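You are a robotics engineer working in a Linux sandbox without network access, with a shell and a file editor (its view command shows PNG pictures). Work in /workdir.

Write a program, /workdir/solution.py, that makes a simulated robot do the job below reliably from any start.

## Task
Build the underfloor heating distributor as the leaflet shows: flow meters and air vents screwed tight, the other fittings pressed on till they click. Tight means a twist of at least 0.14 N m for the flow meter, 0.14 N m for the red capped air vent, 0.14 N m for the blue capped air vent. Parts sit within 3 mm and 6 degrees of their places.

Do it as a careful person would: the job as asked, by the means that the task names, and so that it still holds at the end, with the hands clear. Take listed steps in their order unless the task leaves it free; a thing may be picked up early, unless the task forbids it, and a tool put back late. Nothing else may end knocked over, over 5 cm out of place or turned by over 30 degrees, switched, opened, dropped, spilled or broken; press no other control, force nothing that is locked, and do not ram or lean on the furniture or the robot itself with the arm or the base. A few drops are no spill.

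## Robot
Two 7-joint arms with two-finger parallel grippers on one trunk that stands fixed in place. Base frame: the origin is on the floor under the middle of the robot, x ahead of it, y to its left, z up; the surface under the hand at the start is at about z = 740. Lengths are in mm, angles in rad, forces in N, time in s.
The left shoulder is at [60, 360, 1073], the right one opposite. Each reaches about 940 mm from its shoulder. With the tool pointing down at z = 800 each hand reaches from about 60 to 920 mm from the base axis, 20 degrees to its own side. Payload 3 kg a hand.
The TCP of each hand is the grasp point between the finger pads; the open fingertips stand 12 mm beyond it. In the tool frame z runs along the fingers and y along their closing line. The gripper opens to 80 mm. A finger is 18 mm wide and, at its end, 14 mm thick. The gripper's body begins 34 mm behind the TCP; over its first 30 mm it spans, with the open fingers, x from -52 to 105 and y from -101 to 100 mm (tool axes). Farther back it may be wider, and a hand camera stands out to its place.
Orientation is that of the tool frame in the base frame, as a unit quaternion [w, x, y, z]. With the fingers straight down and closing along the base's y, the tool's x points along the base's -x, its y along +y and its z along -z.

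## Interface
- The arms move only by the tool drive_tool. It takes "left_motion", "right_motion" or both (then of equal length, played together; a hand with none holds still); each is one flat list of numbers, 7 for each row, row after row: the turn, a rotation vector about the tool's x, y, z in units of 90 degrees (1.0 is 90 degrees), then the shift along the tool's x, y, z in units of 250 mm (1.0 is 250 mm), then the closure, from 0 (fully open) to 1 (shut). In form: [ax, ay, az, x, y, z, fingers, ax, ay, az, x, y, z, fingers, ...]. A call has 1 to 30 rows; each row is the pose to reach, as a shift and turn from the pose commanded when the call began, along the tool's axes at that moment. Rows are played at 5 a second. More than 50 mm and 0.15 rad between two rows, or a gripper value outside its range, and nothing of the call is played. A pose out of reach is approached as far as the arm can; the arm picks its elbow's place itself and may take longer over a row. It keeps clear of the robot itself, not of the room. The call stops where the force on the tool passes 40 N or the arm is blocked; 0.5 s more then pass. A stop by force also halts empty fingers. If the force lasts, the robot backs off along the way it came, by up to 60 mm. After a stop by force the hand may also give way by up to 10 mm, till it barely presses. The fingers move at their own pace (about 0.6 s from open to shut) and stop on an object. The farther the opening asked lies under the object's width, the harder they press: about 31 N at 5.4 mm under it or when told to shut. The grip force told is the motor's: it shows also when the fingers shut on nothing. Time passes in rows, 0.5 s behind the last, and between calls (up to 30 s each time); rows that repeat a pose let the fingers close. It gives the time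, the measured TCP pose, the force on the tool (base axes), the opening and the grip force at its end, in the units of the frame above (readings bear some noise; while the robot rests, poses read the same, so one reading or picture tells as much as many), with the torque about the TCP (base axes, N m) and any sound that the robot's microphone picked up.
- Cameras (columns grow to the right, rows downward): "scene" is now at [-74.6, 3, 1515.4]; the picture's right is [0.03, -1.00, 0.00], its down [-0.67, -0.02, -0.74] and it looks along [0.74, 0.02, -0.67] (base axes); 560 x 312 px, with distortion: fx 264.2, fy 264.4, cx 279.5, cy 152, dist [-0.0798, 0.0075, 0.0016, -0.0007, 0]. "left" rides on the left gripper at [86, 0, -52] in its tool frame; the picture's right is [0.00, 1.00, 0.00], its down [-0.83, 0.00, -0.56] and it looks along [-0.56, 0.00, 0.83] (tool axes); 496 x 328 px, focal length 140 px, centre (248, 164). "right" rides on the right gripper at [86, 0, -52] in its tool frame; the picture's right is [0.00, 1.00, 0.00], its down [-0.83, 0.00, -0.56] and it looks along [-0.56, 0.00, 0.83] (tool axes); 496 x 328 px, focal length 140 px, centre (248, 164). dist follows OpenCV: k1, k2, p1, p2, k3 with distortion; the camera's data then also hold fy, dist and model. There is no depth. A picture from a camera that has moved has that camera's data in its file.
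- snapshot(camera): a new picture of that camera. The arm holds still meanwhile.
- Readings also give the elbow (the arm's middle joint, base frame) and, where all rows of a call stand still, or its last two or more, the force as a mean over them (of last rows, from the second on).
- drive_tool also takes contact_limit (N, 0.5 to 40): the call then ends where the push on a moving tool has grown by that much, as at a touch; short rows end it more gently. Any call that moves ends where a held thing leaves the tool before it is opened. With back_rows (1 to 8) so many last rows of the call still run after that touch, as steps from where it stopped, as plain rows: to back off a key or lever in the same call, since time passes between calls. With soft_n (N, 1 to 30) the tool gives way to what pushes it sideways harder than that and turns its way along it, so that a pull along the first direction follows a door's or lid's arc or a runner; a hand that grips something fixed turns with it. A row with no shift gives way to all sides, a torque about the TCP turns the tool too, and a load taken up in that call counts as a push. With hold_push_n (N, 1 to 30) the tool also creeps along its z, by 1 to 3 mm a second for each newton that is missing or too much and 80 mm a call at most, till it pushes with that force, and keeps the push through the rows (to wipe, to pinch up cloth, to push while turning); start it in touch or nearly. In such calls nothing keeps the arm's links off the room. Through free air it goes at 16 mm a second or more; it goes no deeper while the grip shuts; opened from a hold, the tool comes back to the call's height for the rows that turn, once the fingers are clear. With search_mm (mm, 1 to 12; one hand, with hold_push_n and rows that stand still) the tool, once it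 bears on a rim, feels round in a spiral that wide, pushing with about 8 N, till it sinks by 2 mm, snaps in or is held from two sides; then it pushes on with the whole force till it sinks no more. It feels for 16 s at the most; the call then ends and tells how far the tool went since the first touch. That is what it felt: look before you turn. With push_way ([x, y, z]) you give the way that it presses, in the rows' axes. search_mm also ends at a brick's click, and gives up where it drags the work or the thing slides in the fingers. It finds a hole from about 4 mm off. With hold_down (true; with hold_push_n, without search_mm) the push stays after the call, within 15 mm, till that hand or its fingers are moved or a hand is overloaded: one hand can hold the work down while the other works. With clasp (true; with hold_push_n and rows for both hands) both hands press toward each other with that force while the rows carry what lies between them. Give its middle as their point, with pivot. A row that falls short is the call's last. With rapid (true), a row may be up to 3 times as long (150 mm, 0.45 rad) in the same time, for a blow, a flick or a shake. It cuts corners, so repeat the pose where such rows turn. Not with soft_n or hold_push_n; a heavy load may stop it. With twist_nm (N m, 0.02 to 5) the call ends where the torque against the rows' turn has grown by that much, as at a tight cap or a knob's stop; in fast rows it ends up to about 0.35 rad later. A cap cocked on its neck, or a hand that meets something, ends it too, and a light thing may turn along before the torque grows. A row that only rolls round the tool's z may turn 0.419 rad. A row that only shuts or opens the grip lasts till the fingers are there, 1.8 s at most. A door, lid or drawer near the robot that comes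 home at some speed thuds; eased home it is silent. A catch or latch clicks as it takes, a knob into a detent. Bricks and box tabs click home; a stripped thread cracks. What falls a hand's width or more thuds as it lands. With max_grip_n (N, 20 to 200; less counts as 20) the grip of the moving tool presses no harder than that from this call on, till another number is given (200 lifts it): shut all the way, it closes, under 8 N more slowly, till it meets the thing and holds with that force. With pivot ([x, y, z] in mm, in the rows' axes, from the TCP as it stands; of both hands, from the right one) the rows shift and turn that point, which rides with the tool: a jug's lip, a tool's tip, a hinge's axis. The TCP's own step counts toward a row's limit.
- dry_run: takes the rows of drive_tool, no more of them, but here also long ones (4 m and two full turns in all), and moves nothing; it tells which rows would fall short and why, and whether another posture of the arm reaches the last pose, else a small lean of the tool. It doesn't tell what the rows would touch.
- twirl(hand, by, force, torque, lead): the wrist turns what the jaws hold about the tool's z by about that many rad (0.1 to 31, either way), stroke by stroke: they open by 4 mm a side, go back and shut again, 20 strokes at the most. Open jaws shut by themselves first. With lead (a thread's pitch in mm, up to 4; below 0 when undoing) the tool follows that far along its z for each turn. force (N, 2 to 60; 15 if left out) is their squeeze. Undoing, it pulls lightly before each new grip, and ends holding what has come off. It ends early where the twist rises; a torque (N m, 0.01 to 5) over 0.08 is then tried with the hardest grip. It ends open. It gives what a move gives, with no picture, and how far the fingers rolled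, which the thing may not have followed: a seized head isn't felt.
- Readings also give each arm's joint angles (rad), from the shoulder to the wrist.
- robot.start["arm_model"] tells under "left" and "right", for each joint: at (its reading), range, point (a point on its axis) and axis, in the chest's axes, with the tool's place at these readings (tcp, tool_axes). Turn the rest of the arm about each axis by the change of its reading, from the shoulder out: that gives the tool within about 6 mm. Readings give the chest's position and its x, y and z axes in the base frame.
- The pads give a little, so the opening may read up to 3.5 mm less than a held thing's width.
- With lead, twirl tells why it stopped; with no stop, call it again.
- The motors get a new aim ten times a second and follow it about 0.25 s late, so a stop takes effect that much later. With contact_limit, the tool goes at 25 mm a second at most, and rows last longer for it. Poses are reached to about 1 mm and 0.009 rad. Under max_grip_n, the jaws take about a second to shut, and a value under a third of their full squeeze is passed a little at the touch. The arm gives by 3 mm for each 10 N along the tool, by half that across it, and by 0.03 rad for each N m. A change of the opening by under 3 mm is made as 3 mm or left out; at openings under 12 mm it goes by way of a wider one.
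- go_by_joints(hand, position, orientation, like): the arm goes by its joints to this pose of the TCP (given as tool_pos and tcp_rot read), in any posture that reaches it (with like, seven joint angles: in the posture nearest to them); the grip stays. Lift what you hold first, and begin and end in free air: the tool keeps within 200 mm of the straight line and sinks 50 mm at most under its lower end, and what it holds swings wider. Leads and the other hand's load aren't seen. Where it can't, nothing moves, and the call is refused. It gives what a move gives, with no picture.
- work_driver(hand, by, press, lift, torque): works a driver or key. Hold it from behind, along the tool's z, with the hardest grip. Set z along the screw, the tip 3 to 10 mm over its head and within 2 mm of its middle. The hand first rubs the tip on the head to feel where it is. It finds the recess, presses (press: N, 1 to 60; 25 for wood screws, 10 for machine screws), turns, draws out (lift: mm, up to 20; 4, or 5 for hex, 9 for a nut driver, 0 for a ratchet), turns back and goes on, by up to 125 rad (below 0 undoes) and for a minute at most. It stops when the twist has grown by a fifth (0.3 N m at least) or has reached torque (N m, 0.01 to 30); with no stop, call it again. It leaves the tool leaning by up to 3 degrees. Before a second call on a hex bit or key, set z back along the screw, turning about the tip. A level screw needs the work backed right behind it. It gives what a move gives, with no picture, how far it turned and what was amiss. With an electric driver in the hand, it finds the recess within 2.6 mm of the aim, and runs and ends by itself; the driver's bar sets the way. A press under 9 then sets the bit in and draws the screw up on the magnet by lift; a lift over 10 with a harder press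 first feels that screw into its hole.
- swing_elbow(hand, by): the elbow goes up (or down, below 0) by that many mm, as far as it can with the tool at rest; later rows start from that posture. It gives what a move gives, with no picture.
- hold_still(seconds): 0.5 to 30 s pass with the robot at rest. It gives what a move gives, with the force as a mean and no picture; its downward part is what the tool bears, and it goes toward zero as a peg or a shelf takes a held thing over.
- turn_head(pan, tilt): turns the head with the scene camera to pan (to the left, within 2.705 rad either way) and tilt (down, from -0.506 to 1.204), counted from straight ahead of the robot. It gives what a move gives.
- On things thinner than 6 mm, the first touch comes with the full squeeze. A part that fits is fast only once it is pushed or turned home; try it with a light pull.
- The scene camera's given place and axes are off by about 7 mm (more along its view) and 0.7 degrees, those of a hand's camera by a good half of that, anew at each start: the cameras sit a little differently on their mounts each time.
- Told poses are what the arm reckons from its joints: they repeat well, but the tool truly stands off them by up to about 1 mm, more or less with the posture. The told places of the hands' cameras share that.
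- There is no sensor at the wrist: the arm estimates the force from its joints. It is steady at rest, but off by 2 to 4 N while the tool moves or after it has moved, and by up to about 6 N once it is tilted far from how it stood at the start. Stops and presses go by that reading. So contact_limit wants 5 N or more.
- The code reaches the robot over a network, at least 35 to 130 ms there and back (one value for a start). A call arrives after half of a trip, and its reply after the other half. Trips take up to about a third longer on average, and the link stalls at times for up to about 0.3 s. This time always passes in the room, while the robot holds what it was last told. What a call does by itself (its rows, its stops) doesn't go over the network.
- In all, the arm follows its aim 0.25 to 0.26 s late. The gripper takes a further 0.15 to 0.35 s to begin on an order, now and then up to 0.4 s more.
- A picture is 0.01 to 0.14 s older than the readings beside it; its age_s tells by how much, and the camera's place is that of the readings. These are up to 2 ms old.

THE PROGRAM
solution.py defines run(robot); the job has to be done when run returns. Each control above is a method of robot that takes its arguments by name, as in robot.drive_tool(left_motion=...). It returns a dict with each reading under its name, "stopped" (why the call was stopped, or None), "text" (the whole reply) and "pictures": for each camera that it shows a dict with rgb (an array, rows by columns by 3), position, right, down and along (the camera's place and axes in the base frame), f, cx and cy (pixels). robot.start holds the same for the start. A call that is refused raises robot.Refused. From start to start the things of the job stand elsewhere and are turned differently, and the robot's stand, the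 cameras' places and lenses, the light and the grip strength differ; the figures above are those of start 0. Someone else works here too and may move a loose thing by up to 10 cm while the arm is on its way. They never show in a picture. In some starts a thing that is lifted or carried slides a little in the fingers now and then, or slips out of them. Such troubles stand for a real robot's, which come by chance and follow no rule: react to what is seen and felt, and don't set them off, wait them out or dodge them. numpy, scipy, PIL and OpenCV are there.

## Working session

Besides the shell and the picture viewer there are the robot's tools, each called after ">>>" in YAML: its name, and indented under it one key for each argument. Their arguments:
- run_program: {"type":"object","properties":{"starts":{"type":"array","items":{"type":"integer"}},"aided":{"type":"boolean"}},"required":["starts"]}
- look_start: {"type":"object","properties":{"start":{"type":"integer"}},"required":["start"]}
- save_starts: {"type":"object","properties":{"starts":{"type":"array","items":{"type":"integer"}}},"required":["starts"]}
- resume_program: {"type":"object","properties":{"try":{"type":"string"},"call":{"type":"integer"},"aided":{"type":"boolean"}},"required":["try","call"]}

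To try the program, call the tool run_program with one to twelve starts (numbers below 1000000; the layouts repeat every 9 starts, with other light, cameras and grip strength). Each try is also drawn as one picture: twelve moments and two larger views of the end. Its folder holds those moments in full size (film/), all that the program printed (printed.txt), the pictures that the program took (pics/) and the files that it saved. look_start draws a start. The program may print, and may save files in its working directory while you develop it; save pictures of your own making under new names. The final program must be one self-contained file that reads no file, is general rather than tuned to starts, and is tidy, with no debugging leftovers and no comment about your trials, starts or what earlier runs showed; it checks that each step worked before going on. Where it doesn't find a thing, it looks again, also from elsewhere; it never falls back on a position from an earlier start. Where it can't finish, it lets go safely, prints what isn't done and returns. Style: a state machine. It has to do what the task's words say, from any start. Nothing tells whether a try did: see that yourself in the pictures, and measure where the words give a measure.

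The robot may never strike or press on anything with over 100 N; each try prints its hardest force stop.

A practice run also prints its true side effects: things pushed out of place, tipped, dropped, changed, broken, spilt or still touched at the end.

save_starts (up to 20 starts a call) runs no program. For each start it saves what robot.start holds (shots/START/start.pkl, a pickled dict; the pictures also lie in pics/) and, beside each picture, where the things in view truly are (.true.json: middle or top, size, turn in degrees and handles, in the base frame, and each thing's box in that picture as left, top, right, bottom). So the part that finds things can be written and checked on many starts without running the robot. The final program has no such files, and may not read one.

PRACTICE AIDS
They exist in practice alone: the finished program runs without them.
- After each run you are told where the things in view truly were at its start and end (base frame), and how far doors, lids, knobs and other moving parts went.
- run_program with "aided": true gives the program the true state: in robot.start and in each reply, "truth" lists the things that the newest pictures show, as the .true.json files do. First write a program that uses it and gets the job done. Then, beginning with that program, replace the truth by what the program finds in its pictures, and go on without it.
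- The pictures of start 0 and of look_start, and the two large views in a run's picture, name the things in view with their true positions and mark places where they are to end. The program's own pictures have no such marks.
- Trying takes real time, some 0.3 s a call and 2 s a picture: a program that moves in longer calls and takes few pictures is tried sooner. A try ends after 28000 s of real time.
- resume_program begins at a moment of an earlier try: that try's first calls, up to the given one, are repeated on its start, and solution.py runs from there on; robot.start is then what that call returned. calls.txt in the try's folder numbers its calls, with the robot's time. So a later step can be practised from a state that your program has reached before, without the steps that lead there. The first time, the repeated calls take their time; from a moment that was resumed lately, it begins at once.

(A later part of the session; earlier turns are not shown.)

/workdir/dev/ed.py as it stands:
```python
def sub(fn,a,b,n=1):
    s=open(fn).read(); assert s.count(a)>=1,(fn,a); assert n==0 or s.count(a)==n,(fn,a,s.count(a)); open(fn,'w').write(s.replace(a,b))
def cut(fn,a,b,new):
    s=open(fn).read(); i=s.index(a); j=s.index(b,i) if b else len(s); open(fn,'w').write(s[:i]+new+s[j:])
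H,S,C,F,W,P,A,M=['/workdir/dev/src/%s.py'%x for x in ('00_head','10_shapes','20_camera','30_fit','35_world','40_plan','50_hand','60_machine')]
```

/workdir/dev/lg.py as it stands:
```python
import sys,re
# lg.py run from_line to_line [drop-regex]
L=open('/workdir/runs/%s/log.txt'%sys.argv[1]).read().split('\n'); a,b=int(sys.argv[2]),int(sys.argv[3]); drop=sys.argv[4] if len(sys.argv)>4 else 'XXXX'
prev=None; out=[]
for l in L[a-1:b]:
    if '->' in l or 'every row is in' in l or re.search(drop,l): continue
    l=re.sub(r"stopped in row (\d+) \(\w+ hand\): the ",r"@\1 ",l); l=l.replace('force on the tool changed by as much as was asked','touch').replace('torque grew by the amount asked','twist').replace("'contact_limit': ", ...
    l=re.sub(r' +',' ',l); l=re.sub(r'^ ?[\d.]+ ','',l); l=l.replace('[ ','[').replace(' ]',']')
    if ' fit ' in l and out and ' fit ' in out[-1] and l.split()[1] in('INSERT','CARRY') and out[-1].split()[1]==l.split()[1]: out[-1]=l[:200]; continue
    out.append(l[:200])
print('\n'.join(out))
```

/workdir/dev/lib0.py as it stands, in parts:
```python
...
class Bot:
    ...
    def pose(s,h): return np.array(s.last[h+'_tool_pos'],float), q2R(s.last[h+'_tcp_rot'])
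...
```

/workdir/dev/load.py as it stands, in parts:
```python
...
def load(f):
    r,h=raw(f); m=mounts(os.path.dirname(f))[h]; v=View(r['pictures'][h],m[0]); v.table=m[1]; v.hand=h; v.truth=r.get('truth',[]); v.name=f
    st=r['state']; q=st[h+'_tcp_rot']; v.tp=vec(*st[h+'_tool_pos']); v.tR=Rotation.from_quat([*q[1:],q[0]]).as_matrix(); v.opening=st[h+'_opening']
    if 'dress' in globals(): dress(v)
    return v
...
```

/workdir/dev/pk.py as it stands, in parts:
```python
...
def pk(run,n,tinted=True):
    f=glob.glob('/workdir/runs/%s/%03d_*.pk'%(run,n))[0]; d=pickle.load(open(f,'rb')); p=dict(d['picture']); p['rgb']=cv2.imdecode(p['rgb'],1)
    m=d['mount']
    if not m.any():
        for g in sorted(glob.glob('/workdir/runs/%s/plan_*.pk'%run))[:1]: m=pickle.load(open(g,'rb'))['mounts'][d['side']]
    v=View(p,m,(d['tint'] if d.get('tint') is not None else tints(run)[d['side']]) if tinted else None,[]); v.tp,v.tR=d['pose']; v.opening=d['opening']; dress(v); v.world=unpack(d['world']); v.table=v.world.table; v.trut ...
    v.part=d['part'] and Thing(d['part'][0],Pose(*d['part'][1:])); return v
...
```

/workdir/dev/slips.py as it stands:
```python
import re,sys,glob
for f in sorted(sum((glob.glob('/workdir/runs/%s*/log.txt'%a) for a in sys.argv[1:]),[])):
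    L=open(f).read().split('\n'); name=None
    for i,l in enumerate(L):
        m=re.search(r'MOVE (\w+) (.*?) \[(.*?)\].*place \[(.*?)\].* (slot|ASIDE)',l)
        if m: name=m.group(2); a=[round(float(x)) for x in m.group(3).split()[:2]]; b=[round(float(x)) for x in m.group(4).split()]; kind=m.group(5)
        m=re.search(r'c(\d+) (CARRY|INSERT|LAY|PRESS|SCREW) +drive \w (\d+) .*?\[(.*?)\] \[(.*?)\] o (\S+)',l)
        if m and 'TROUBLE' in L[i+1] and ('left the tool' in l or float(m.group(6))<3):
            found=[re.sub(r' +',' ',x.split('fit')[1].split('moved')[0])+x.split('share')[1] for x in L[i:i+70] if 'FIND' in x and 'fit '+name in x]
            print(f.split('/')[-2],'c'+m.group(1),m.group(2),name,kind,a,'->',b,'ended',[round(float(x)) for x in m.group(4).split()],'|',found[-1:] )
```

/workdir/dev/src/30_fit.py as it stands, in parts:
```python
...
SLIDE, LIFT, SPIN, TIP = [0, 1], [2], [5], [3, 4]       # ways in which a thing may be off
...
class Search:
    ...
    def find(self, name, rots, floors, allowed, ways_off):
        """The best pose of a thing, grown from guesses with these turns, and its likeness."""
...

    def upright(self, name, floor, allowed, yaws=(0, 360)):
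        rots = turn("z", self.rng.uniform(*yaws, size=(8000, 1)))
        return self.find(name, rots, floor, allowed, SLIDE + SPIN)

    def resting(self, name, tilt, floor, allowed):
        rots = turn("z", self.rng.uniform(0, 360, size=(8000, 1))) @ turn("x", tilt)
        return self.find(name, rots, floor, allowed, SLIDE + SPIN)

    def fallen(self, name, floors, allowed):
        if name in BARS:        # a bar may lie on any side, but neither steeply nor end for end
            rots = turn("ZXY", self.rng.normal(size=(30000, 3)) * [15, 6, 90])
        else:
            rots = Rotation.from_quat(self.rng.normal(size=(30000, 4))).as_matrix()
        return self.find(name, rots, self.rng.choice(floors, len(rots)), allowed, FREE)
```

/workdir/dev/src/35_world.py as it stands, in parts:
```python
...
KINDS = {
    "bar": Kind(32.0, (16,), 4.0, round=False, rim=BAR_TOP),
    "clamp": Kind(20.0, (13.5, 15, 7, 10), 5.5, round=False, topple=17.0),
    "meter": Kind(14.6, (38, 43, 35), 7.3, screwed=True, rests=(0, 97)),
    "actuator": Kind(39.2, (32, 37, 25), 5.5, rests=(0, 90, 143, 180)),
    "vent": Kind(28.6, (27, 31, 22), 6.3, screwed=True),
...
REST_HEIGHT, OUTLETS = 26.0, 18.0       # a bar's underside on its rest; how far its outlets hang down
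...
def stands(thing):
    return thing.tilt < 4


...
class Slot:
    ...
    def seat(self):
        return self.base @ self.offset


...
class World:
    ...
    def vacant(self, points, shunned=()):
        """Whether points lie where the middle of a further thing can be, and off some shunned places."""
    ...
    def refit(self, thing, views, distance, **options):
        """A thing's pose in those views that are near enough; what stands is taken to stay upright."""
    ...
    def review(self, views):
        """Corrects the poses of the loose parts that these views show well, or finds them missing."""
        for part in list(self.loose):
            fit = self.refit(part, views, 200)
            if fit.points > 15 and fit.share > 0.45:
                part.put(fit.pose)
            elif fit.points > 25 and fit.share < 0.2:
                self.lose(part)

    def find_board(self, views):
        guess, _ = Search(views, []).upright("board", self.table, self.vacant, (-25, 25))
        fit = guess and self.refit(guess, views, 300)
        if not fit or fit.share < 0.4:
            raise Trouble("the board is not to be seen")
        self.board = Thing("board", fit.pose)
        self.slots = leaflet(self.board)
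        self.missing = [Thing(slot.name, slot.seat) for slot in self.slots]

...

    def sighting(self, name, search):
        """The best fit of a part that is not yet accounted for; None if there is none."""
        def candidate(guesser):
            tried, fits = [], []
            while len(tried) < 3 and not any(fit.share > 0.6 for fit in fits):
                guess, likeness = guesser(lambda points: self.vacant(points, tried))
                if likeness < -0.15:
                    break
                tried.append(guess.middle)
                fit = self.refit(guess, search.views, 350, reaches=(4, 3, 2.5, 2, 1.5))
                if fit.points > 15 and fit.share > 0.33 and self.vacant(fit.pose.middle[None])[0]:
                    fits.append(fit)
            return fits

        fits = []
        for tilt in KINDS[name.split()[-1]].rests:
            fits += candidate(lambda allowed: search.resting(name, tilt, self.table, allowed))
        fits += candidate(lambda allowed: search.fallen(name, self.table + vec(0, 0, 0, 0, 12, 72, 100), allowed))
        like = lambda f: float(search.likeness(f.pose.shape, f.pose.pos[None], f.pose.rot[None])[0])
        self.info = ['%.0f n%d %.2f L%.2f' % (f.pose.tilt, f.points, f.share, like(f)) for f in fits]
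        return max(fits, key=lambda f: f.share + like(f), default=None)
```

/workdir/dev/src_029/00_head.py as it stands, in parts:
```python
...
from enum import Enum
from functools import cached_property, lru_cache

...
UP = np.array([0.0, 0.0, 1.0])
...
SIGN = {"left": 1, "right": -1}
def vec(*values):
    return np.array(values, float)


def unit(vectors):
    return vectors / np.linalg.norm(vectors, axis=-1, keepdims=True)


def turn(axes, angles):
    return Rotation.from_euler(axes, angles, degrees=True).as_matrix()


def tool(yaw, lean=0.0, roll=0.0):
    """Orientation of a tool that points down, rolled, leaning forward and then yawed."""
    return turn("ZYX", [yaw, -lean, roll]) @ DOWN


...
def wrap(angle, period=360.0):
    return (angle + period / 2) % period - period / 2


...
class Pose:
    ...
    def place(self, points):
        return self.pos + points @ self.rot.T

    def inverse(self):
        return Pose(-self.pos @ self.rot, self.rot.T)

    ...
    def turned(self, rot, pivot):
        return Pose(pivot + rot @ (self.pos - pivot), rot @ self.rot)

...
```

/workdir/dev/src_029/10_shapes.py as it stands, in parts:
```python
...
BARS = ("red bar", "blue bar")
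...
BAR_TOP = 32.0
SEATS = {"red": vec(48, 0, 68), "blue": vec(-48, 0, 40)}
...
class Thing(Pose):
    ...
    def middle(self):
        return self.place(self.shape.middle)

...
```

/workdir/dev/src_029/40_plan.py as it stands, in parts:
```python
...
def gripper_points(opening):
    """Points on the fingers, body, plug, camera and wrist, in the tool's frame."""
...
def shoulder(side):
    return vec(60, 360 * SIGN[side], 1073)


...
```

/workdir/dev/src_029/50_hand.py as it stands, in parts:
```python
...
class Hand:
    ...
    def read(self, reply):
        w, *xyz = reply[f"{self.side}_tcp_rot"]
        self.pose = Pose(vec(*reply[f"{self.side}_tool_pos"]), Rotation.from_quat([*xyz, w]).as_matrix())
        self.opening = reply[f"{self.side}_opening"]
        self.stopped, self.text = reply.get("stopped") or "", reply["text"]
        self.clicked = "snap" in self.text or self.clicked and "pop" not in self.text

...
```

```bash
cd /workdir/dev; python3 - <<'E'
from ed import *
s=open(W).read(); s=s[:s.index('    def sighting(self')]
s+='''    def guess(self, name, tilt, search, shunned):
        """Where the pictures' colours suggest a part that rests at a tilt or, with none, lies anyhow."""
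        allowed = partial(self.vacant, shunned=shunned)
        if tilt is None:
            tops = vec(0, 0, 0, 0, 12, *(seat[2] + BAR_TOP for seat in SEATS.values()))
            return search.fallen(name, self.table + tops, allowed)
        if name in BARS:
            return search.resting(name, 0, self.table + REST_HEIGHT - OUTLETS, allowed, (-25, 25))
        return search.resting(name, tilt, self.table, allowed)

    def sighting(self, name, search):
        """The best fit of a part that is not yet accounted for; None if there is none."""
        best, needed, enough = (None, 0.33, 0.55) if name in BARS else (None, 0.42, 0.75)
        for tilt in (0, None) if name in BARS else (*KINDS[name.split()[-1]].rests, None):
            tried = []
            while len(tried) < 3 and not (best and best.share > enough):
                guess, likeness = self.guess(name, tilt, search, tried)
                if likeness < -0.15:
                    break
                tried.append(guess.middle)
                for spin in (0, 180) if tilt else (0,):         # colours alone hardly tell one end from the other
                    start = Thing(name, guess.turned(turn("z", spin), guess.middle))
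                    fit = self.refit(start, search.views, 350, reaches=(4, 3, 2.5, 2, 1.5))
                    if fit.points > 15 and fit.share > needed and self.vacant(fit.pose.middle[None])[0]:
                        best, needed = fit, fit.share + (0.06 if stands(fit.pose) else 0.02)
        return best
'''
open(W,'w').write(s)
sub(H,'cached_property, lru_cache','cached_property, lru_cache, partial')
cut(F,'    def upright(self','    def fallen(self','''    def resting(self, name, tilt, floor, allowed, yaws=(0, 360)):
        rots = turn("z", self.rng.uniform(*yaws, size=(8000, 1))) @ turn("x", tilt)
        return self.find(name, rots, floor, allowed, SLIDE + SPIN)

''')
sub(W,'.upright("board", self.table,','.resting("board", 0, self.table,')
sub(W,'''            elif fit.points > 25 and fit.share < 0.2:''','''            elif fit.points > 25 and fit.share < (0.2 if stands(part) else 0.35):''')
E
sed -n '/def resting/,/def fallen/p' src/30_fit.py; (python3 t38.py 0 2 > o0.txt & python3 t38.py 1 2 > o1.txt; wait); cat o0.txt o1.txt
```

```text
    def resting(self, name, tilt, floor, allowed, yaws=(0, 360)):
        rots = turn("z", self.rng.uniform(*yaws, size=(8000, 1))) @ turn("x", tilt)
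        return self.find(name, rots, floor, allowed, SLIDE + SPIN)

    def fallen(self, name, floors, allowed):
??? 9_start2 61 3 actuator [ 708.4 -214.2  758.4] 110.8 -> [ 708.19 -214.    759.48] 90 n269 0.77 
??? 9_start2 87 3 blue vent [ 726.4 -199.7  756.7] 125.9 -> [ 716.66 -203.28  754.08] 90 n256 0.75 
??? 9_start2 116 3 red thermometer [596.5 422.2 755.3] 71.3 -> [596.15 424.75 754.33] 58 n243 0.78 
47 of 50 1.0 s each
??? 9_start2 54 3 actuator [ 716.2 -224.8  758.7] 76.3 -> [ 715.72 -223.76  759.48] 90 n294 0.72 
??? 9_start2 109 3 red thermometer [762.5 358.8 746.6] 143.1 -> [761.49 358.81 751.08] 180 n196 0.71 
48 of 50 1.0 s each
```

```bash
cd /workdir/dev; grep -h "dry_run" ../runs/029_*/log.txt | grep "short" | sed -E 's/^.*dry_run //' | sed -E 's/[0-9.]+/N/g' | sort | uniq -c | sort -rn | head -8 | cut -c1-620; grep -h "dry_run" ../runs/029_*/log.txt | grep "short" | head -2 | cut -c1-700; for r in ../runs/029_* ../runs/028_*; do echo -n "$(grep -c 'dry_run' $r/log.txt)/$(grep dry_run $r/log.txt | grep -c short) "; done; echo; grep -n "force on the tool pass\|blocked\|passed" ../runs/029_*/log.txt | cut -c1-260
```

```text
    290 right hand would fall short: row N, N, N, N, N, N (row N: joint N at its end (N is at the shoulder); short by N mm and N rad; another posture of the arm reaches the last pose)
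    186 left hand would fall short: row N, N, N, N, N, N (row N: joint N at its end (N is at the shoulder); short by N mm and N rad; another posture of the arm reaches the last pose)
     85 left hand would fall short: row N, N, N, N, N, N (row N: joint N, N at its end (N is at the shoulder); short by N mm and N rad; another posture of the arm reaches the last pose)
     79 left hand would fall short: row N, N, N, N, N, N, N, N, N (row N: joint N, N at its end (N is at the shoulder); short by N mm and N rad; another posture of the arm reaches the last pose)
     78 left hand would fall short: row N, N, N, N, N, N, N, N, N (row N: joint N at its end (N is at the shoulder); short by N mm and N rad; another posture of the arm reaches the last pose)
     30 right hand would fall short: row N, N, N, N, N, N (row N: the arm is stretched; short by N mm and N rad; another posture of the arm reaches the last pose)
     29 right hand would fall short: row N, N, N, N, N, N, N, N, N (row N: the arm is stretched; short by N mm and N rad; another posture of the arm reaches the last pose)
     13 right hand would fall short: row N, N, N, N, N, N, N, N, N (row N: joint N at its end (N is at the shoulder); short by N mm and N rad; another posture of the arm reaches the last pose)
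  204.5 c110 CARRY       dry_run right hand would fall short: row 9 (row 9: joint 2, 5 at its end (1 is at the shoulder); short by 6.0 mm and 0.157 rad; no clear posture reaches the last pose from here; it does with the tool turned by [-0.087, 0.017, -0.244] rad about the base axes)
  376.5 c212 PLAN        dry_run left hand would fall short: row 2, 3, 4, 5, 6, 7, 8, 9, 10 (row 2: joint 7 at its end (1 is at the shoulder); short by 24.0 mm and 1.274 rad; another posture of the arm reaches the last pose)
441/421 67/16 58/5 356/312 51/11 109/63 23/0 26/0 28/3 19/2 5/0 23/0 31/2 19/0 0/0 
../runs/029_start28/log.txt:208:  235.3 c129 LAY         drive r 10 {'contact_limit': 8.0} [ 549.8 -170.8  782.4] [ 30.2 -59.8  -0. ] o 27.7 F [-0.3, 0.1, -1.7] Tz -0.06 ['stopped in row 6 (right hand): the force on the tool passed its limit at 55 N (the readi
../runs/029_start28/log.txt:899:  802.0 c492 CARRY       drive r 10  [ 764.2 -409.8  847.7] [-33.7  70.9   2.5] o 38.6 F [-2.5, -2.2, -3.9] Tz 0.38 ['stopped in row 10 (right hand): the arm was blocked (forearm on something outside)']
../runs/029_start4/log.txt:1073:  995.9 c603 CARRY       drive l 11  [612.   75.7 856.5] [-79.   59.   -0.6] o 14.0 F [4.7, 0.7, 0.7] Tz 0.12 ['stopped in row 11 (left hand): the force on the tool passed its limit at 72 N (the readings are from after the stop)
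```

```bash
cd /workdir/dev; python3 - <<'E'
import pickle,glob,numpy as np
np.set_printoptions(precision=3,suppress=True,linewidth=200)
f=sorted(glob.glob('/workdir/shots/*/start.pkl'))[0]; d=pickle.load(open(f,'rb'))
print(f,[k for k in d])
for s in ('left','right'):
    m=d['arm_model'][s]; print(s,[k for k in m])
    for k,v in m.items():
        if k=='joints':
            for j in v: print('  ',j)
        else: print('  ',k,v)
print({k:v for k,v in d.items() if 'chest' in k})
E
```

```text
/workdir/shots/0/start.pkl ['stopped', 'text', 'time', 'left_tool_pos', 'left_tcp_rot', 'left_wrist_force', 'left_ft_torque', 'left_opening', 'left_finger_force', 'left_joint angles', 'left_elbow', 'right_tool_pos', 'right_tcp_rot', 'right_wrist_force', 'right_ft_torque', 'right_opening', 'right_finger_force', 'right_joint angles', 'right_elbow', 'chest position', 'chest axes', 'head pan, tilt', 'pictures', 'arm_model']
left ['at', 'range', 'point', 'axis', 'slides', 'tcp', 'tool_axes']
   at [0.10088, -0.13893, 0.10053, 2.08218, 0.01518, 1.19817, 0.19548]
   range [[-2.86234, 2.86234], [-1.72788, 1.72788], [-2.86234, 2.86234], [0.10472, 3.03687], [-2.86234, 2.86234], [-0.57596, 3.12414], [-3.64774, 2.07694]]
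   point [[60.0, 360.0, 0.0], [60.0, 360.0, 0.0], [16.5, 364.4, 313.0], [96.5, 348.0, 324.3], [476.6, 271.6, 261.1], [476.6, 271.6, 261.1], [562.8, 254.6, 154.1]]
   axis [[0.0, 0.0, -1.0], [0.1008, 0.9949, 0.0], [0.1377, -0.014, -0.9904], [0.1991, 0.9799, 0.0139], [-0.9135, 0.1805, 0.3646], [0.1938, 0.9811, -0.0002], [0.0006, 0.0001, 1.0]]
   slides [False, False, False, False, False, False, False]
   tcp [562.8, 254.6, 54.1]
   tool_axes [[-1.0, -0.0005, 0.0006], [-0.0005, 1.0, -0.0001], [-0.0006, -0.0001, -1.0]]
right ['at', 'range', 'point', 'axis', 'slides', 'tcp', 'tool_axes']
   at [0.09948, 0.11013, 0.09076, 1.81898, -0.01134, 1.21213, 0.19234]
   range [[-2.86234, 2.86234], [-1.72788, 1.72788], [-2.86234, 2.86234], [0.10472, 3.03687], [-2.86234, 2.86234], [-0.57596, 3.12414], [-3.64774, 2.07694]]
   point [[60.0, -360.0, 0.0], [60.0, -360.0, 0.0], [94.6, -356.5, 314.1], [175.1, -341.0, 305.1], [556.6, -267.2, 247.8], [556.6, -267.2, 247.8], [643.0, -250.3, 140.9]]
   axis [[0.0, 0.0, 1.0], [-0.0994, 0.9951, 0.0], [0.1094, 0.0109, 0.9939], [-0.1886, 0.982, 0.01], [0.9192, 0.18, -0.3502], [-0.1925, 0.9813, -0.0007], [0.001, -0.0005, -1.0]]
   slides [False, False, False, False, False, False, False]
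   tcp [643.1, -250.3, 40.9]
   tool_axes [[-1.0, -0.0013, -0.001], [-0.0013, 1.0, -0.0005], [0.001, -0.0005, -1.0]]
{'chest position': [-0.0, -0.0, 1073.1], 'chest axes': [[1.0, -0.0004, 0.0], [0.0004, 1.0, 0.0], [0.0, 0.0, 1.0]]}
```

```bash
cd /workdir/dev; python3 lg.py 029_start4 1060 1080 | cut -c1-330; sed -n 1073p ../runs/029_start4/log.txt | cut -c200-; python3 lg.py 029_start28 196 212 | cut -c1-330; sed -n 208p ../runs/029_start28/log.txt | cut -c200-; ls ../runs/029_start4 | grep -v "pk$"; grep -n "60[1-4] \|^60[1-4]" ../runs/029_start4/calls.txt | cut -c1-200 | head
```

```text
c596 PICK drive l 22 [772. 128.2 822.] [-81.4 -0.2 -0.3] o 29.0 F [-0.7, 0.5, -2.0] Tz -0.1 
c597 PICK look 177 flow meter [774.0, 130.0] z740.0 tilt 0 yaw -94.0
c597 PICK fit flow meter [773.5 130. 740.] tilt 0.0 yaw 54.0 moved [-0.5 -0.8 0.] n 121 share 0.80 1
c598 PICK drive l 6 {cl8.0} [773.6 130.4 781.7] [-80.9 -0.1 0.2] o 29.0 F [0.5, 0.2, 0.9] Tz 0.14 
c599 PICK look 178 flow meter [774.0, 130.0] z740.0 tilt 0 yaw -94.0
c599 PICK fit flow meter [773.6 130. 740.] tilt 0.0 yaw 54.0 moved [0.1 0. 0.] n 124 share 0.77 1
c599 PICK fit flow meter [773.5 130. 740.] tilt 0.0 yaw 54.0 moved [0. 0. 0.] n 245 share 0.76 2
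c600 PICK drive l 2 {g200} [773.6 130.4 781.6] [-80.9 -0.1 0.2] o 14.0 F [0.8, 0.3, 0.9] Tz 0.14 
c600 PICK hold [-0.4 0. 41.6] planned [0. 0. 41.5]
c601 CARRY drive l 13 [606.3 71.3 865.9] [-80.9 -0.1 0.2] o 14.0 F [0.7, -0.7, -2.3] Tz -0.04 
c603 CARRY drive l 11 [612. 75.7 856.5] [-79. 59. -0.6] o 14.0 F [4.7, 0.7, 0.7] Tz 0.12 ['@11 force on the tool passed its limit at 72 N (the readings are from after the stop)']
c603 CARRY DROP flow meter lean 70 flow meter [618.5 40.4 835.4] tilt 59.0 yaw 37.9
c604 CARRY drive l 2 [611.7 75.8 856.8] [-78.9 58.9 -0.5] o 75.2 F [3.5, 1.5, -1.7] Tz 0.18 ['heard: thud']
c605 CARRY drive l 10 [605.4 71.9 863.8] [-81.1 0.5 0.1] o 75.2 F [0.5, 1.0, -0.7] Tz 0.0 
c606 FIND drive l 8 [594.3 174.6 909.2] [-55.1 5.5 0.1] o 80.0 F [1.3, -2.1, -2.9] Tz 0.17 
c607 FIND look 179
ings are from after the stop)']
c123 PICK drive r 5 [536.6 -178.8 829.8] [29.8 30.1 -0.1] o 42.9 F [-2.0, 0.8, -3.0] Tz -0.06 
c124 PICK look 45 blue capped ai [543.0, -176.0] z734.0 tilt 90 yaw 120.0
c124 PICK fit blue vent [562.7 -164.7 754.2] tilt 89.5 yaw -60.0 moved [-0.9 -1.2 -0.] n 159 share 0.87 2
c125 PICK drive r 8 {cl8.0} [536.3 -179.7 761.4] [29.1 30. -0.] o 42.9 F [-1.1, -1.0, -0.2] Tz 0.12 
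c126 PICK look 46 blue capped ai [543.0, -176.0] z734.0 tilt 90 yaw 120.0
c126 PICK fit blue vent [561.4 -164.2 754.2] tilt 90.0 yaw -59.3 moved [-1.7 0.5 0.] n 65 share 0.92 1
c126 PICK fit blue vent [563.1 -164.4 753.9] tilt 89.9 yaw -60.5 moved [0.1 0.2 -0.3] n 225 share 0.89 3
c127 PICK drive r 2 {g200} [536.4 -179.7 761.5] [29.1 30. -0.] o 27.7 F [-0.8, -1.0, 0.2] Tz 0.11 
c127 PICK hold [-22.8 -0. 21.6] planned [-23.4 -0. 22.]
c128 CARRY drive r 17 [548.2 -171.7 813.5] [30.5 -59.8 0.3] o 27.7 F [0.0, -1.7, -3.7] Tz -0.37 
c129 LAY drive r 10 {cl8.0} [549.8 -170.8 782.4] [30.2 -59.8 -0.] o 27.7 F [-0.3, 0.1, -1.7] Tz -0.06 ['@6 force on the tool passed its limit at 55 N (the readings are from after the stop)']
c130 LAY drive r 2 [549.4 -170.7 783.] [30. -59.8 -0.1] o 42.9 F [0.6, 0.8, -1.3] Tz -0.04 
c131 LAY drive r 5 [550.1 -171.1 834.9] [30. -59.8 -0.1] o 42.9 F [0.0, -0.1, -3.2] Tz -0.22 
c132 LAY look 47 blue capped ai [543.0, -175.0] z740.0 tilt 0 yaw 75.0
c132 LAY fit blue vent [543.1 -175.6 740.] tilt 0.0 yaw -0.6 moved [-0.4 -1.1 0.] n 66 share 0.98 1
 its limit at 55 N (the readings are from after the stop)']
calls.txt
film
film.png
log.txt
pics
printed.txt
solution.py
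601:601 992.9 s drive_tool
602:602 992.9 s dry_run
603:603 995.9 s drive_tool
604:604 997.9 s drive_tool
```

```bash
cd /workdir/dev; python3 - <<'E'
exec(open('pk.py').read())
for run,n,pose in (('029_start4',178,Pose(vec(606.3,71.3,840),tool(-80.9,70))),('029_start28',46,Pose(vec(549.8,-170.8,775),tool(30.2,-59.8))),('029_start28',178,Pose(vec(764.2,-409.8,840),tool(-33.7,70.9)))):
    v=pk(run,n); w=v.world
    pts=pose.place(gripper_points(20.))
    print(run,'lowest',pts[pts[:,2].argmin()],'flange',pose.place(vec(0,0,-207)))
    out=[]
    for t in w.things:
        c=t.place(t.shape.frame); d=np.linalg.norm(pts[:,None]-c[None],axis=2); i,j=np.unravel_index(d.argmin(),d.shape)
        out.append((d.min().round(),t.name,c[j].round(),pose.inverse().place(c[j]).round()))
    for o in sorted(out,key=lambda o:o[0])[:3]: print('  ',*o)
E
ls ../runs/029_start4/film | head -20
```

```text
029_start4 lowest [581.38 144.69 752.88] flange [575.54 263.37 910.8 ]
   3.0 flow meter [586. 175. 762.] [110.  -4. -72.]
   39.0 red vent [588.  61. 789.] [ 46. -20.  25.]
   53.0 board [682.  68. 812.] [21. 74. 24.]
029_start28 lowest [ 613.32 -152.34  752.19] flange [704.42 -80.81 879.13]
   1.0 blue vent [ 539. -164.  761.] [-9. 11. 12.]
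   9.0 board [ 693. -108.  812.] [ -46.  -18. -153.]
   24.0 clamp [ 624. -245.  754.] [ -32. -101.  -13.]
029_start28 lowest [ 694.57 -378.99  751.69] flange [ 601.47 -301.27  907.73]
   33.0 blue thermometer [ 673. -313.  762.] [116.  30. -97.]
   33.0 red wheel [ 710. -415.  769.] [ 81. -34. -16.]
   51.0 clamp [ 625. -382.  754.] [124. -54. -96.]
00_0s.png
01_40s.png
02_88s.png
03_128s.png
04_180s.png
05_260s.png
06_326s.png
07_451s.png
08_621s.png
09_768s.png
10_900s.png
11_1036s.png
```

```bash
cd /workdir/dev; for r in 0 3 28; do echo == $r; awk '/MOVE/{print n" dry", $0; n=0} /dry_run/{n++}' ../runs/029_start$r/log.txt | sed -E 's/ +/ /g; s/\[ /[/g; s/tilt ([0-9.]+) yaw [-0-9.]+/t\1/; s/PLAN MOVE //; s/ASIDE score//; s/ [a-z ]+ \[[^]]*\] t/ t/' | awk '$1>8' | cut -c1-220; done; grep -h MOVE ../runs/02[789]_*/log.txt | grep -o "joints \[.*" | tr -d 'joints[],' | awk '{for(i=1;i<=7;i++){if(NR==1||$i<lo[i])lo[i]=$i; if(NR==1||$i>hi[i])hi[i]=$i}} END{for(i=1;i<=7;i++)print i,lo[i],hi[i]}'; grep -h RESULT ../runs/029_*/log.txt | grep FAIL | sed -E 's/ +/ /g' | cut -c1-200
```

```text
== 0
182 dry 376.5 c392 t97.0 pick [698.8 249.3 758.1][36. -2. 0.] place [505. 223.8 758.1][75. -2. 0.]  18.6 joints [1.456, 0.84, -1.176, 1.906, 0.909, 1.059, 0.667]
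241 dry 408.1 c645 t97.0 pick [497.4 199.1 756.3][-60.3 -0. -0. ] place [511.5 200.2 756.3][-15. -0. 0.]  19.5 joints [1.573, 0.735, -1.18, 2.414, 1.155, 0.784, 0.817]
== 3
== 28
182 dry 815.8 c681 t90.0 pick [807.2 -435.1 763.1][-38. -0. -0.] place [587.2 -479.9 763.1][-45. -0. 0.]  19.9 joints [0.508, 0.658, -0.508, 1.637, 0.367, 0.951, 0.656]
121 dry 842.1 c812 t90.0 pick [807.4 -434.6 763.1][-36.9 -0. 0. ] place [588.2 -478.5 763.1][-30. -0. 0.]  19.9 joints [0.464, 0.572, -0.422, 1.742, 0.29, 0.887, 0.702]
1 -2.356 1.89
2 -1.417 1.37
3 -2.002 2.389
4 0.714 2.679
5 -1.299 1.862
6 -0.171 2.246
7 -2.138 1.911
 488.6 c278 PLAN RESULT FAIL blue wheel ['F', '107>90', 'F', '23>0', 'F', '109>90', 'F', '119>90', '89>8', 'F'] calls 87 truth []
 684.4 c405 PLAN RESULT FAIL clamp ['F', '76>16', '76>33', 'F', 'R92>89'] calls 46 truth ['[592.0, 326.0, 750.0] tilt 90']
 899.7 c508 PLAN RESULT FAIL flow meter ['F', '97>97', '97>97', '97>97', '96>97', '97>97', '97>97'] calls 80 truth []
 515.1 c308 PLAN RESULT FAIL blue wheel ['F', '123>89', 'F', '98>90', '90>8', 'F', '104>90', '89>7', 'F', '102>89', '90>8', 'F'] calls 108 truth []
 784.5 c483 PLAN RESULT FAIL flow meter ['F', '97>97', '97>97', '97>97', '97>97', '97>97', '97>97'] calls 97 truth ['[616.0, 13.0, 750.0] tilt 96']
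 686.4 c365 PLAN RESULT FAIL actuator ['F'] calls 41 truth []
 949.4 c511 PLAN RESULT FAIL actuator ['F'] calls 42 truth []
 768.4 c484 PLAN RESULT FAIL actuator ['F', 'R123>89', 'F'] calls 117 truth ['[888.0, -324.0, 759.0] tilt 90']
```

```bash
cd /workdir/dev; cat > t39.py <<'E'
exec(open('load.py').read())
import re
rows=[]
for f in glob.glob('/workdir/runs/02[789]_*/log.txt')+glob.glob('/workdir/runs/03*/log.txt'):
    last=None
    for l in open(f):
        m=re.search(r'drive (\w) \d+ (?:\{.*?\})? ?\[([^\]]*)\] \[([^\]]*)\]',l)
        if m: last=(m.group(1),vec(*map(float,m.group(2).split())),vec(*map(float,m.group(3).split())))
        m=re.search(r'MOVE (\w+) .* joints (\[.*\])',l)
        if m and last and last[0]==m.group(1)[0]: rows.append((m.group(1),last[1],last[2],np.degrees(eval(m.group(2)))))
def j7(side,pos,rot,steep):
    ahead=rot[:,2]; arm=pos-207*ahead-shoulder(side); f=unit(arm)-steep*UP
    e=unit(f-(f@ahead)*ahead)
    return SIGN[side]*np.degrees(np.arctan2(np.cross(e,-rot[:,0])@-ahead,-e@rot[:,0]))
for s,p,a,j in rows:
    r=tool(*a); t=np.degrees(np.arccos(-r[2,2]))
    if t>33: print(s[0],p.round(),a.round(),j.round(),[round(j7(s,p,r,k)) for k in (0,0.3,0.6,1)])
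for k in (0,.3,.6,1):
    d=np.array([(np.degrees(np.arccos(-tool(*a)[2,2])),wrap(j7(s,p,tool(*a),k)-j[6])) for s,p,a,j in rows])
    print(k,len(d),[np.percentile(abs(d[m,1]),[50,90,100]).round() for m in (d[:,0]<5,(d[:,0]>5)&(d[:,0]<33),d[:,0]>33)])
E
python3 t39.py | tail -44
```

```text
r [ 508. -139.  839.] [ 60. -65.  -1.] [ 46.  49. -12.  88. -16. 104. -22.] [-35, -26, -20, -15]
l [584. -80. 829.] [ 75. -57.  -0.] [-24.  76.  63. 105.  -9.  26.  92.] [86, 71, 59, 47]
l [544. 211. 827.] [-90. -53.  -0.] [ 46.  34. -16. 116. -38.  69. -33.] [-60, -49, -40, -33]
l [614. 172. 826.] [-12. -45.  -0.] [ 38.  60. -32.  69.  25. 104.  -8.] [6, 5, 4, 3]
r [586.  28. 851.] [-77. -75.  -2.] [  3.  45.  21. 103.  75.  64.  37.] [76, 62, 50, 39]
r [502. 100. 827.] [120. -35.  -0.] [ 43.  44.  13.  92. -44.  69. -41.] [-65, -57, -50, -42]
l [588. 230. 851.] [ 45. -75.   0.] [ 29.  65. -45.  81.  71. 129.  17.] [58, 44, 34, 26]
r [579. -16. 850.] [-0. 42. -0.] [ 88.  46. -53. 130. -12. -10.  67.] [56, 69, 86, 108]
l [592. 363. 826.] [-15. -44.  -1.] [-135.  -63.  125.   89.   30.   96.  -35.] [-14, -12, -10, -8]
l [546. -20. 844.] [ 60. -69.  -0.] [-123.  -54.  137.  101.   95.  102.   33.] [73, 59, 48, 38]
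r [ 541. -272.  834.] [-106.  -60.   -1.] [ 52.  40. -58. 137. 104.  87.  27.] [77, 64, 53, 42]
r [ 581. -236.  838.] [46. 35. -0.] [  56.   26.  -41.  134.  107.   30. -122.] [-50, -60, -73, -93]
r [ 580. -138.  825.] [105. -50.   0.] [ 93.  67. -63. 111.  14.  53. -76.] [-67, -56, -47, -38]
l [547. 120. 834.] [-60. -60.  -1.] [ 46.  55. -15.  77. -13. 104. -26.] [-35, -26, -21, -16]
l [582.  31. 855.] [-106.  -79.   -1.] [ 86.  78. -56.  77. -10.  88. -61.] [-67, -52, -41, -32]
l [587. 221. 831.] [ 60. -57.   0.] [ -2.  38.   3. 106.  47.  77.  32.] [62, 50, 42, 33]
l [589. 334. 827.] [ -0. -45.  -0.] [ 39.  58. -49.  88.  33. 100. -20.] [3, 2, 2, 1]
l [508. 329. 849.] [-45. -75.   0.] [ 71.  78. -65.  98.  15. 103. -59.] [-44, -31, -24, -18]
r [ 585. -474.  846.] [ 44. -70.  -1.] [ 24.  53. -26.  89. -25.  95. -37.] [-55, -42, -33, -25]
0 217 [array([12., 39., 46.]), array([ 9., 27., 48.]), array([21., 43., 73.])]
0.3 217 [array([12., 39., 46.]), array([ 9., 28., 50.]), array([20., 29., 62.])]
0.6 217 [array([13., 39., 46.]), array([ 8., 30., 59.]), array([17., 33., 50.])]
1 217 [array([13., 39., 46.]), array([12., 35., 69.]), array([12., 41., 45.])]
```

```bash
cd /workdir/dev; python3 slips.py 2>&1 | cut -c1-230 | tail -32; grep -n "left the tool\|slipped" ../runs/028_start24/log.txt ../runs/027_start18/log.txt | cut -c1-200
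```

```text
../runs/028_start24/log.txt:167:  212.9 c107 CARRY       drive l 17  [915.5 244.  845.7] [ 80.1 -19.9 -27.8] o 0.0 F [-0.4, 0.6, -2.7] Tz -0.12 ['stopped in row 5 (left hand): the held thing left the 
../runs/027_start18/log.txt:137:  184.3 c94 PICK        drive r 6  [ 925.4 -265.4  785.9] [-85.8  -7.5  28.3] o 32.0 F [1.5, -1.5, 2.9] Tz 0.01 ['stopped in row 4 (right hand): the held thing left the
```

View /workdir/start0/pics/000_scene.png

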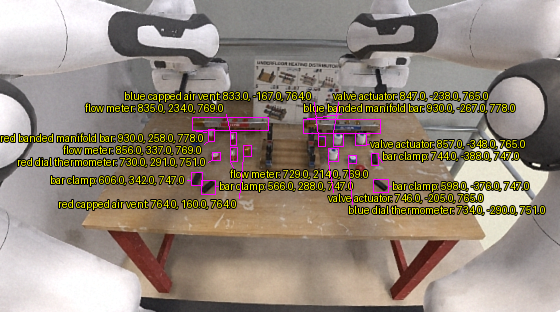

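```bash
cd /workdir/dev; python3 lg.py 028_start24 158 170 | cut -c1-220; python3 lg.py 027_start18 128 150 'fit' | cut -c1-220; grep -h "left the tool" ../runs/02[5-9]*/log.txt | sed -E 's/ +/ /g; s/\[ /[/g; s/F \[.*stopped in//; s/\(.* hand\).*opened//' | cut -c1-170
```

```text
c101 PICK fit red bar [929.3 233. 766.3] tilt 0.0 yaw -0.1 moved [-0.1 0. 0.] n 401 share 0.70 1
c102 PICK drive l 8 {cl8.0} [924.8 258.8 786.] [85.3 -8.6 -28.3] o 60.5 F [0.0, -0.9, -2.2] Tz 0.05 
c103 PICK look 39 red banded man [930.0, 258.0] z748.0 tilt 0 yaw -90.0
c103 PICK fit red bar [929.2 233.3 766.3] tilt 0.0 yaw -0.1 moved [-0.1 0.4 0.] n 274 share 0.80 1
c104 PICK drive l 2 {g200} [926. 258.1 795.6] [85.4 -8.5 -28.6] o 36.1 F [-3.0, 0.4, 8.4] Tz 0.04 
c105 PICK drive l 6 [927.2 258.6 794.5] [78.7 -19.1 -30.2] o 31.9 F [0.6, -1.5, 8.4] Tz 0.17 
c106 PICK drive l 1 [924.1 259.7 794.6] [79.1 -19.3 -30.2] o 31.9 F [3.8, -0.7, 3.7] Tz 0.1 
c106 PICK hold [17.2 0. 33.3] planned [17.4 4.9 27.3]
c107 CARRY drive l 17 [915.5 244. 845.7] [80.1 -19.9 -27.8] o 0.0 F [-0.4, 0.6, -2.7] Tz -0.12 ['@5 held thing left the tool']
c107 CARRY TROUBLE
c108 RECOVER drive l 2 [915.5 244.3 845.6] [80.1 -19.9 -27.8] o 46.2 F [-0.4, 0.7, -2.7] Tz -0.12 
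c89 PICK drive r 13 [891.4 -271.5 844.9] [-88.5 -3.7 28.] o 63.0 F [-0.8, 0.6, -0.5] Tz -0.1 
c90 PICK look 35 blue banded ma [930.0, -266.0] z748.0 tilt 0 yaw -90.0
c91 PICK drive r 8 {cl8.0} [926. -265.1 784.5] [-88.2 -3.3 27.8] o 63.0 F [-0.1, -0.8, 0.0] Tz 0.02 
c92 PICK look 36 blue banded ma [930.0, -266.0] z748.0 tilt 0 yaw -90.0
c93 PICK drive r 2 {g200} [926.1 -265.4 785.7] [-88.2 -3.3 27.7] o 42.6 F [1.2, -1.3, 2.4] Tz 0.03 
c94 PICK drive r 6 [925.4 -265.4 785.9] [-85.8 -7.5 28.3] o 32.0 F [1.5, -1.5, 2.9] Tz 0.01 ['@4 held thing left the tool']
c95 PICK drive r 2 [922.7 -265.5 787.] [-82.4 -13.5 28.6] o 32.0 F [0.0, -0.3, -3.3] Tz -0.14 
c95 PICK hold [-28.4 0. 12.] planned [-28.3 -4.9 11.5]
c96 CARRY drive r 19 [708.5 -2.3 859.7] [-89.7 -16.7 0.5] o 32.0 F [1.3, -1.4, -7.5] Tz 0.08 
c97 CARRY look 37 blue banded ma [709.0, -4.0] z822.0 tilt 2 yaw -90.0
 155.3 c77 PICK drive r 6 [925.2 -266.1 787.2] [-86.9 -5.8 28.1] o 31.9  row 5 (right hand): the held thing left the tool']
 214.4 c107 PICK drive l 6 [926. 262.7 787. ] [84. -11. -28.5] o 31.9  row 5 (left hand): the held thing left the tool']
 1937.0 c1062 RECOVER drive l 20 [596.1 -170.3 789.7] [-34.5 5.8 0.4] o 28.6  row 20 (left hand): the held thing left the tool']
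 117.0 c60 CARRY drive r 14 [691.2 -154.6 861.4] [55.9 0.1 -0.3] o 0.0  row 6 (right hand): the held thing left the tool']
 229.0 c120 PICK drive l 6 [925.3 261.2 786. ] [79.2 -18.5 -29.4] o 32.2  row 6 (left hand): the held thing left the tool']
 899.5 c437 CARRY drive r 21 [827.1 -281.7 810.1] [-39.5 20. 0.1] o 0.0  row 6 (right hand): the held thing left the tool']
 1855.9 c775 CARRY drive r 21 [699. -276.6 801.9] [52.3 5.1 -0.2] o 0.0  row 5 (right hand): the held thing left the tool']
 237.7 c118 PICK drive l 6 [925.9 260. 785.3] [81.2 -15.4 -29.2] o 32.8  row 6 (left hand): the held thing left the tool']
 184.3 c94 PICK drive r 6 [925.4 -265.4 785.9] [-85.8 -7.5 28.3] o 32.0  row 4 (right hand): the held thing left the tool']
 207.9 c107 PICK drive l 6 [924.1 260.1 786.1] [82. -13.7 -28.9] o 32.2  row 6 (left hand): the held thing left the tool']
 300.3 c149 PICK drive l 6 [925.4 259.5 785.9] [82.3 -13.7 -29. ] o 31.9  row 6 (left hand): the held thing left the tool']
 103.7 c49 CARRY drive r 12 [726.3 -179. 805. ] [78.4 -0.2 -0.3] o 0.0  row 5 (right hand): the held thing left the tool']
 194.7 c96 PICK drive l 6 [926. 258.1 785.7] [81.3 -15.1 -29. ] o 32.6  row 6 (left hand): the held thing left the tool']
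 944.5 c415 CARRY drive r 9 [707.3 -205.9 858.8] [43.8 -0.1 -0.2] o 0.0  row 6 (right hand): the held thing left the tool']
 212.9 c107 CARRY drive l 17 [915.5 244. 845.7] [80.1 -19.9 -27.8] o 0.0  row 5 (left hand): the held thing left the tool']
 237.2 c118 PICK drive l 6 [924.9 261.3 784.1] [83.2 -12.5 -28.4] o 31.9  row 5 (left hand): the held thing left the tool']
 252.9 c129 PICK drive l 6 [924. 261.2 785.1] [84. -9.9 -28.5] o 31.8  row 5 (left hand): the held thing left the tool']
 937.5 c418 CARRY drive r 8 [711.5 -159.2 871.7] [29.8 0. 0.1] o 0.0  row 7 (right hand): the held thing left the tool']
 1397.1 c616 CARRY drive l 14 [747.3 269.1 794.4] [-42.3 -0.1 0.3] o 0.0  row 8 (left hand): the held thing left the tool']
 1425.6 c635 CARRY drive l 11 [730.9 233.9 818.3] [-65.7 -0.1 0.2] o 0.0  row 6 (left hand): the held thing left the tool']
 353.3 c174 PICK drive l 6 [932.4 259.8 786.7] [78.1 -17.8 -33.8] o 31.9  row 6 (left hand): the held thing left the tool']
 1233.0 c537 CARRY drive r 18 [678.3 6.6 913.2] [29.8 5.1 0.1] o 0.0  row 10 (right hand): the held thing left the tool']
 302.7 c166 CARRY drive r 16 [540.9 -112.1 864.7] [6.1 -4.9 0.3] o 0.0  row 6 (right hand): the held thing left the tool']
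 327.1 c181 CARRY drive r 8 [636.8 -275.2 808.7] [26.3 -0.1 -0.2] o 0.0  row 4 (right hand): the held thing left the tool']
 733.8 c432 CARRY drive r 18 [550.3 -135.3 808.1] [-36.4 21.5 1. ] o 0.0  row 4 (right hand): the held thing left the tool']
 202.1 c105 CARRY drive l 17 [604.1 171.2 795.8] [-11.1 -44.8 0.3] o 6.0  row 4 (left hand): the held thing left the tool']
 916.1 c517 CARRY drive r 11 [599.1 -104.3 855.9] [37. 24.8 0.1] o 0.0  row 4 (right hand): the held thing left the tool']
 157.4 c81 CARRY drive r 16 [702.5 -358.1 774.5] [-17.4 0.3 0.1] o 0.0  row 7 (right hand): the held thing left the tool']
 557.6 c334 CARRY drive l 11 [648.1 362. 785.4] [56.1 0.6 -0.2] o 12.2  row 4 (left hand): the held thing left the tool']
 178.3 c95 CARRY drive r 10 [678.3 -185.1 824.5] [19.3 -0.2 -0.2] o 0.0  row 7 (right hand): the held thing left the tool']
 404.0 c227 CARRY drive r 12 [590.8 -120. 820.1] [7.9 -14.8 -0. ] o 0.0  row 8 (right hand): the held thing left the tool']
```

```bash
cd /workdir/dev; for r in ../runs/02[3-9]_*; do [ -f $r/log.txt ] && echo "$(basename $r) lifts $(grep -c 'PICK .*hold' $r/log.txt) bars $(grep -c 'MOVE.* bar ' $r/log.txt) slips: $(awk '/PICK .*hold/{n++} /CARRY.*left the tool/{printf n" "}' $r/log.txt)"; done; python3 lg.py 027_start18 150 215 'fit|look' | cut -c1-200 | head -50
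```

```text
025_start0 lifts 1136 bars 2 slips: 
026_start0 lifts 12 bars 2 slips: 
026_start1 lifts 32 bars 2 slips: 
026_start2 lifts 18 bars 3 slips: 2 
026_start3 lifts 28 bars 2 slips: 
026_start4 lifts 24 bars 2 slips: 16 
027_start11 lifts 23 bars 2 slips: 
027_start12 lifts 4 bars 0 slips: 
027_start13 lifts 24 bars 2 slips: 23 
027_start14 lifts 18 bars 2 slips: 
027_start15 lifts 9 bars 2 slips: 
027_start16 lifts 20 bars 2 slips: 
027_start17 lifts 21 bars 2 slips: 
027_start18 lifts 6 bars 2 slips: 
027_start19 lifts 22 bars 2 slips: 
028_start20 lifts 23 bars 2 slips: 
028_start21 lifts 24 bars 2 slips: 
028_start22 lifts 24 bars 2 slips: 1 
028_start23 lifts 17 bars 2 slips: 16 
028_start24 lifts 5 bars 2 slips: 5 
028_start25 lifts 23 bars 2 slips: 
028_start26 lifts 29 bars 2 slips: 18 26 27 
028_start27 lifts 19 bars 3 slips: 19 
028_start28 lifts 0 bars 0 slips: 
029_start0 lifts 14 bars 0 slips: 
029_start1 lifts 28 bars 0 slips: 7 8 17 
029_start2 lifts 27 bars 0 slips: 4 22 
029_start28 lifts 25 bars 0 slips: 3 17 
029_start3 lifts 24 bars 0 slips: 3 
029_start4 lifts 27 bars 0 slips: 12 
c98 INSERT drive r 26 {cl8.0} [709.6 0.3 794.4] [-90.2 -15. -0.] o 32.0 F [2.3, -1.8, -6.1] Tz 0.15 ['@26 touch']
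c98 INSERT rise 0.5 off [0.1 0.1] tries 14
c99 RELEASE drive r 2 [709.5 0.4 794.4] [-90.2 -15. -0.] o 50.0 F [-0.2, -2.0, -1.1] Tz -0.06 
c100 RELEASE drive r 5 [709.6 0.2 845.9] [-90.2 -15. -0.] o 50.0 F [0.2, -1.1, 0.0] Tz -0.03 
c102 PLAN drive r 18 [448.6 -481.1 946.9] [0. -0. 0.5] o 80.0 F [0.3, 0.5, -0.6] Tz -0.1 
c103 PLAN MOVE left flow meter [835.1 235.8 739.] tilt 0.0 yaw 104.8 pick [834.5 235.9 780.4][-15.2 10. -0.] place [582.2 35.7 780.4][-15. 10. -0.] ASIDE score 9.6
c104 PICK drive l 20 [834. 235.6 823.3] [-15.1 10. 0.2] o 29.0 F [-0.7, -0.1, -0.2] Tz 0.18 
c106 PICK drive l 6 {cl8.0} [836. 235.8 780.7] [-15.1 10.1 0.2] o 29.0 F [0.4, -0.1, 2.2] Tz 0.26 
c108 PICK drive l 2 {g200} [835.7 236.2 780.5] [-15.1 9.9 -0.3] o 13.9 F [1.1, -0.1, 1.1] Tz 0.16 
c108 PICK hold [7.3 -0. 40.9] planned [6.6 -0. 40.9]
c109 CARRY drive l 19 [581.6 36.6 790.1] [-15.1 9.9 0.2] o 13.9 F [-0.4, 1.1, -0.2] Tz 0.11 
c110 LAY drive l 8 {cl8.0} [582.4 35.9 780.8] [-15.1 9.9 0.2] o 13.9 F [-0.5, 2.2, 5.1] Tz 0.22 
c111 LAY drive l 2 [582.1 35.9 779.1] [-15.1 10. -0.1] o 28.9 F [0.1, 0.7, 1.3] Tz 0.16 
c112 LAY drive l 5 [581.5 36. 827.9] [-15.1 10. -0.1] o 28.9 F [1.2, -0.2, 0.3] Tz 0.17 
c114 PLAN MOVE left red bar [930.3 236.1 765.] tilt 0.0 yaw -0.4 pick [925.9 262.5 783.8][78.9 -19.3 -29.8] place [805.8 1.9 826.2][90. -22. 0.] slot score -12.0
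c115 AIM drive l 19 [760.8 1.5 852.] [89.8 -21.9 -0.1] o 59.9 F [0.0, 1.7, 1.4] Tz 0.09 
c117 AIM drive l 5 [806.3 1.7 843.6] [90. -22.1 -0.1] o 59.9 F [1.0, 1.2, 0.5] Tz -0.07 
c119 PICK drive l 12 [892.7 274.5 845.6] [85. -8.7 -28.2] o 62.9 F [0.2, 0.2, 1.8] Tz 0.02 
c121 PICK drive l 8 {cl8.0} [924.5 260.9 784.3] [85. -9. -28.4] o 62.9 F [0.1, 0.3, 1.8] Tz 0.2 
c123 PICK drive l 2 {g200} [925. 260.5 785.8] [85.1 -9. -28.3] o 42.7 F [0.1, 0.6, 4.0] Tz 0.02 
c124 PICK drive l 6 [926.6 260.6 797.5] [79. -18.2 -30.4] o 32.6 F [-2.7, -0.5, 18.9] Tz -0.05 
c125 PICK drive l 1 [925.2 260.5 798.1] [78.8 -19.3 -29.8] o 32.0 F [4.1, -0.6, 14.5] Tz -0.14 
c125 PICK hold [17.2 0. 27.7] planned [17.4 4.9 27.3]
c126 CARRY drive l 16 [808.7 11.9 890.] [90.2 -22.7 -0.5] o 11.0 F [2.3, 2.2, -2.3] Tz -0.29 ['@16 force on the tool passed its limit at 40 N (the readings are from after the stop)']
c126 CARRY TROUBLE
c127 RECOVER drive l 2 [808.7 11.9 890.2] [90.2 -22.7 -0.5] o 46.0 F [1.3, 1.5, 1.9] Tz 0.0 
c128 RECOVER drive l 4 [808.7 11.9 890.] [90.2 -22.7 -0.5] o 46.0 F [1.3, 1.5, 1.9] Tz 0.0 
c129 FIND drive l 25 [803.2 26.5 889.1] [73.8 -19.4 -0.4] o 80.0 F [0.8, 1.0, 1.5] Tz 0.0 ['left hand out of reach, approached as far as the arm can: row 5 (row 5: the arm is stretched; short by 3.0 m
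c131 FIND drive l 15 [730.2 19.9 910.] [0.1 5.2 -0.2] o 80.0 F [0.4, 0.4, 0.4] Tz 0.08 
c133 FIND drive l 10 [770.2 29.9 908.8] [45. -0. 0.] o 80.0 F [-0.1, -0.3, 0.3] Tz -0.08 
```

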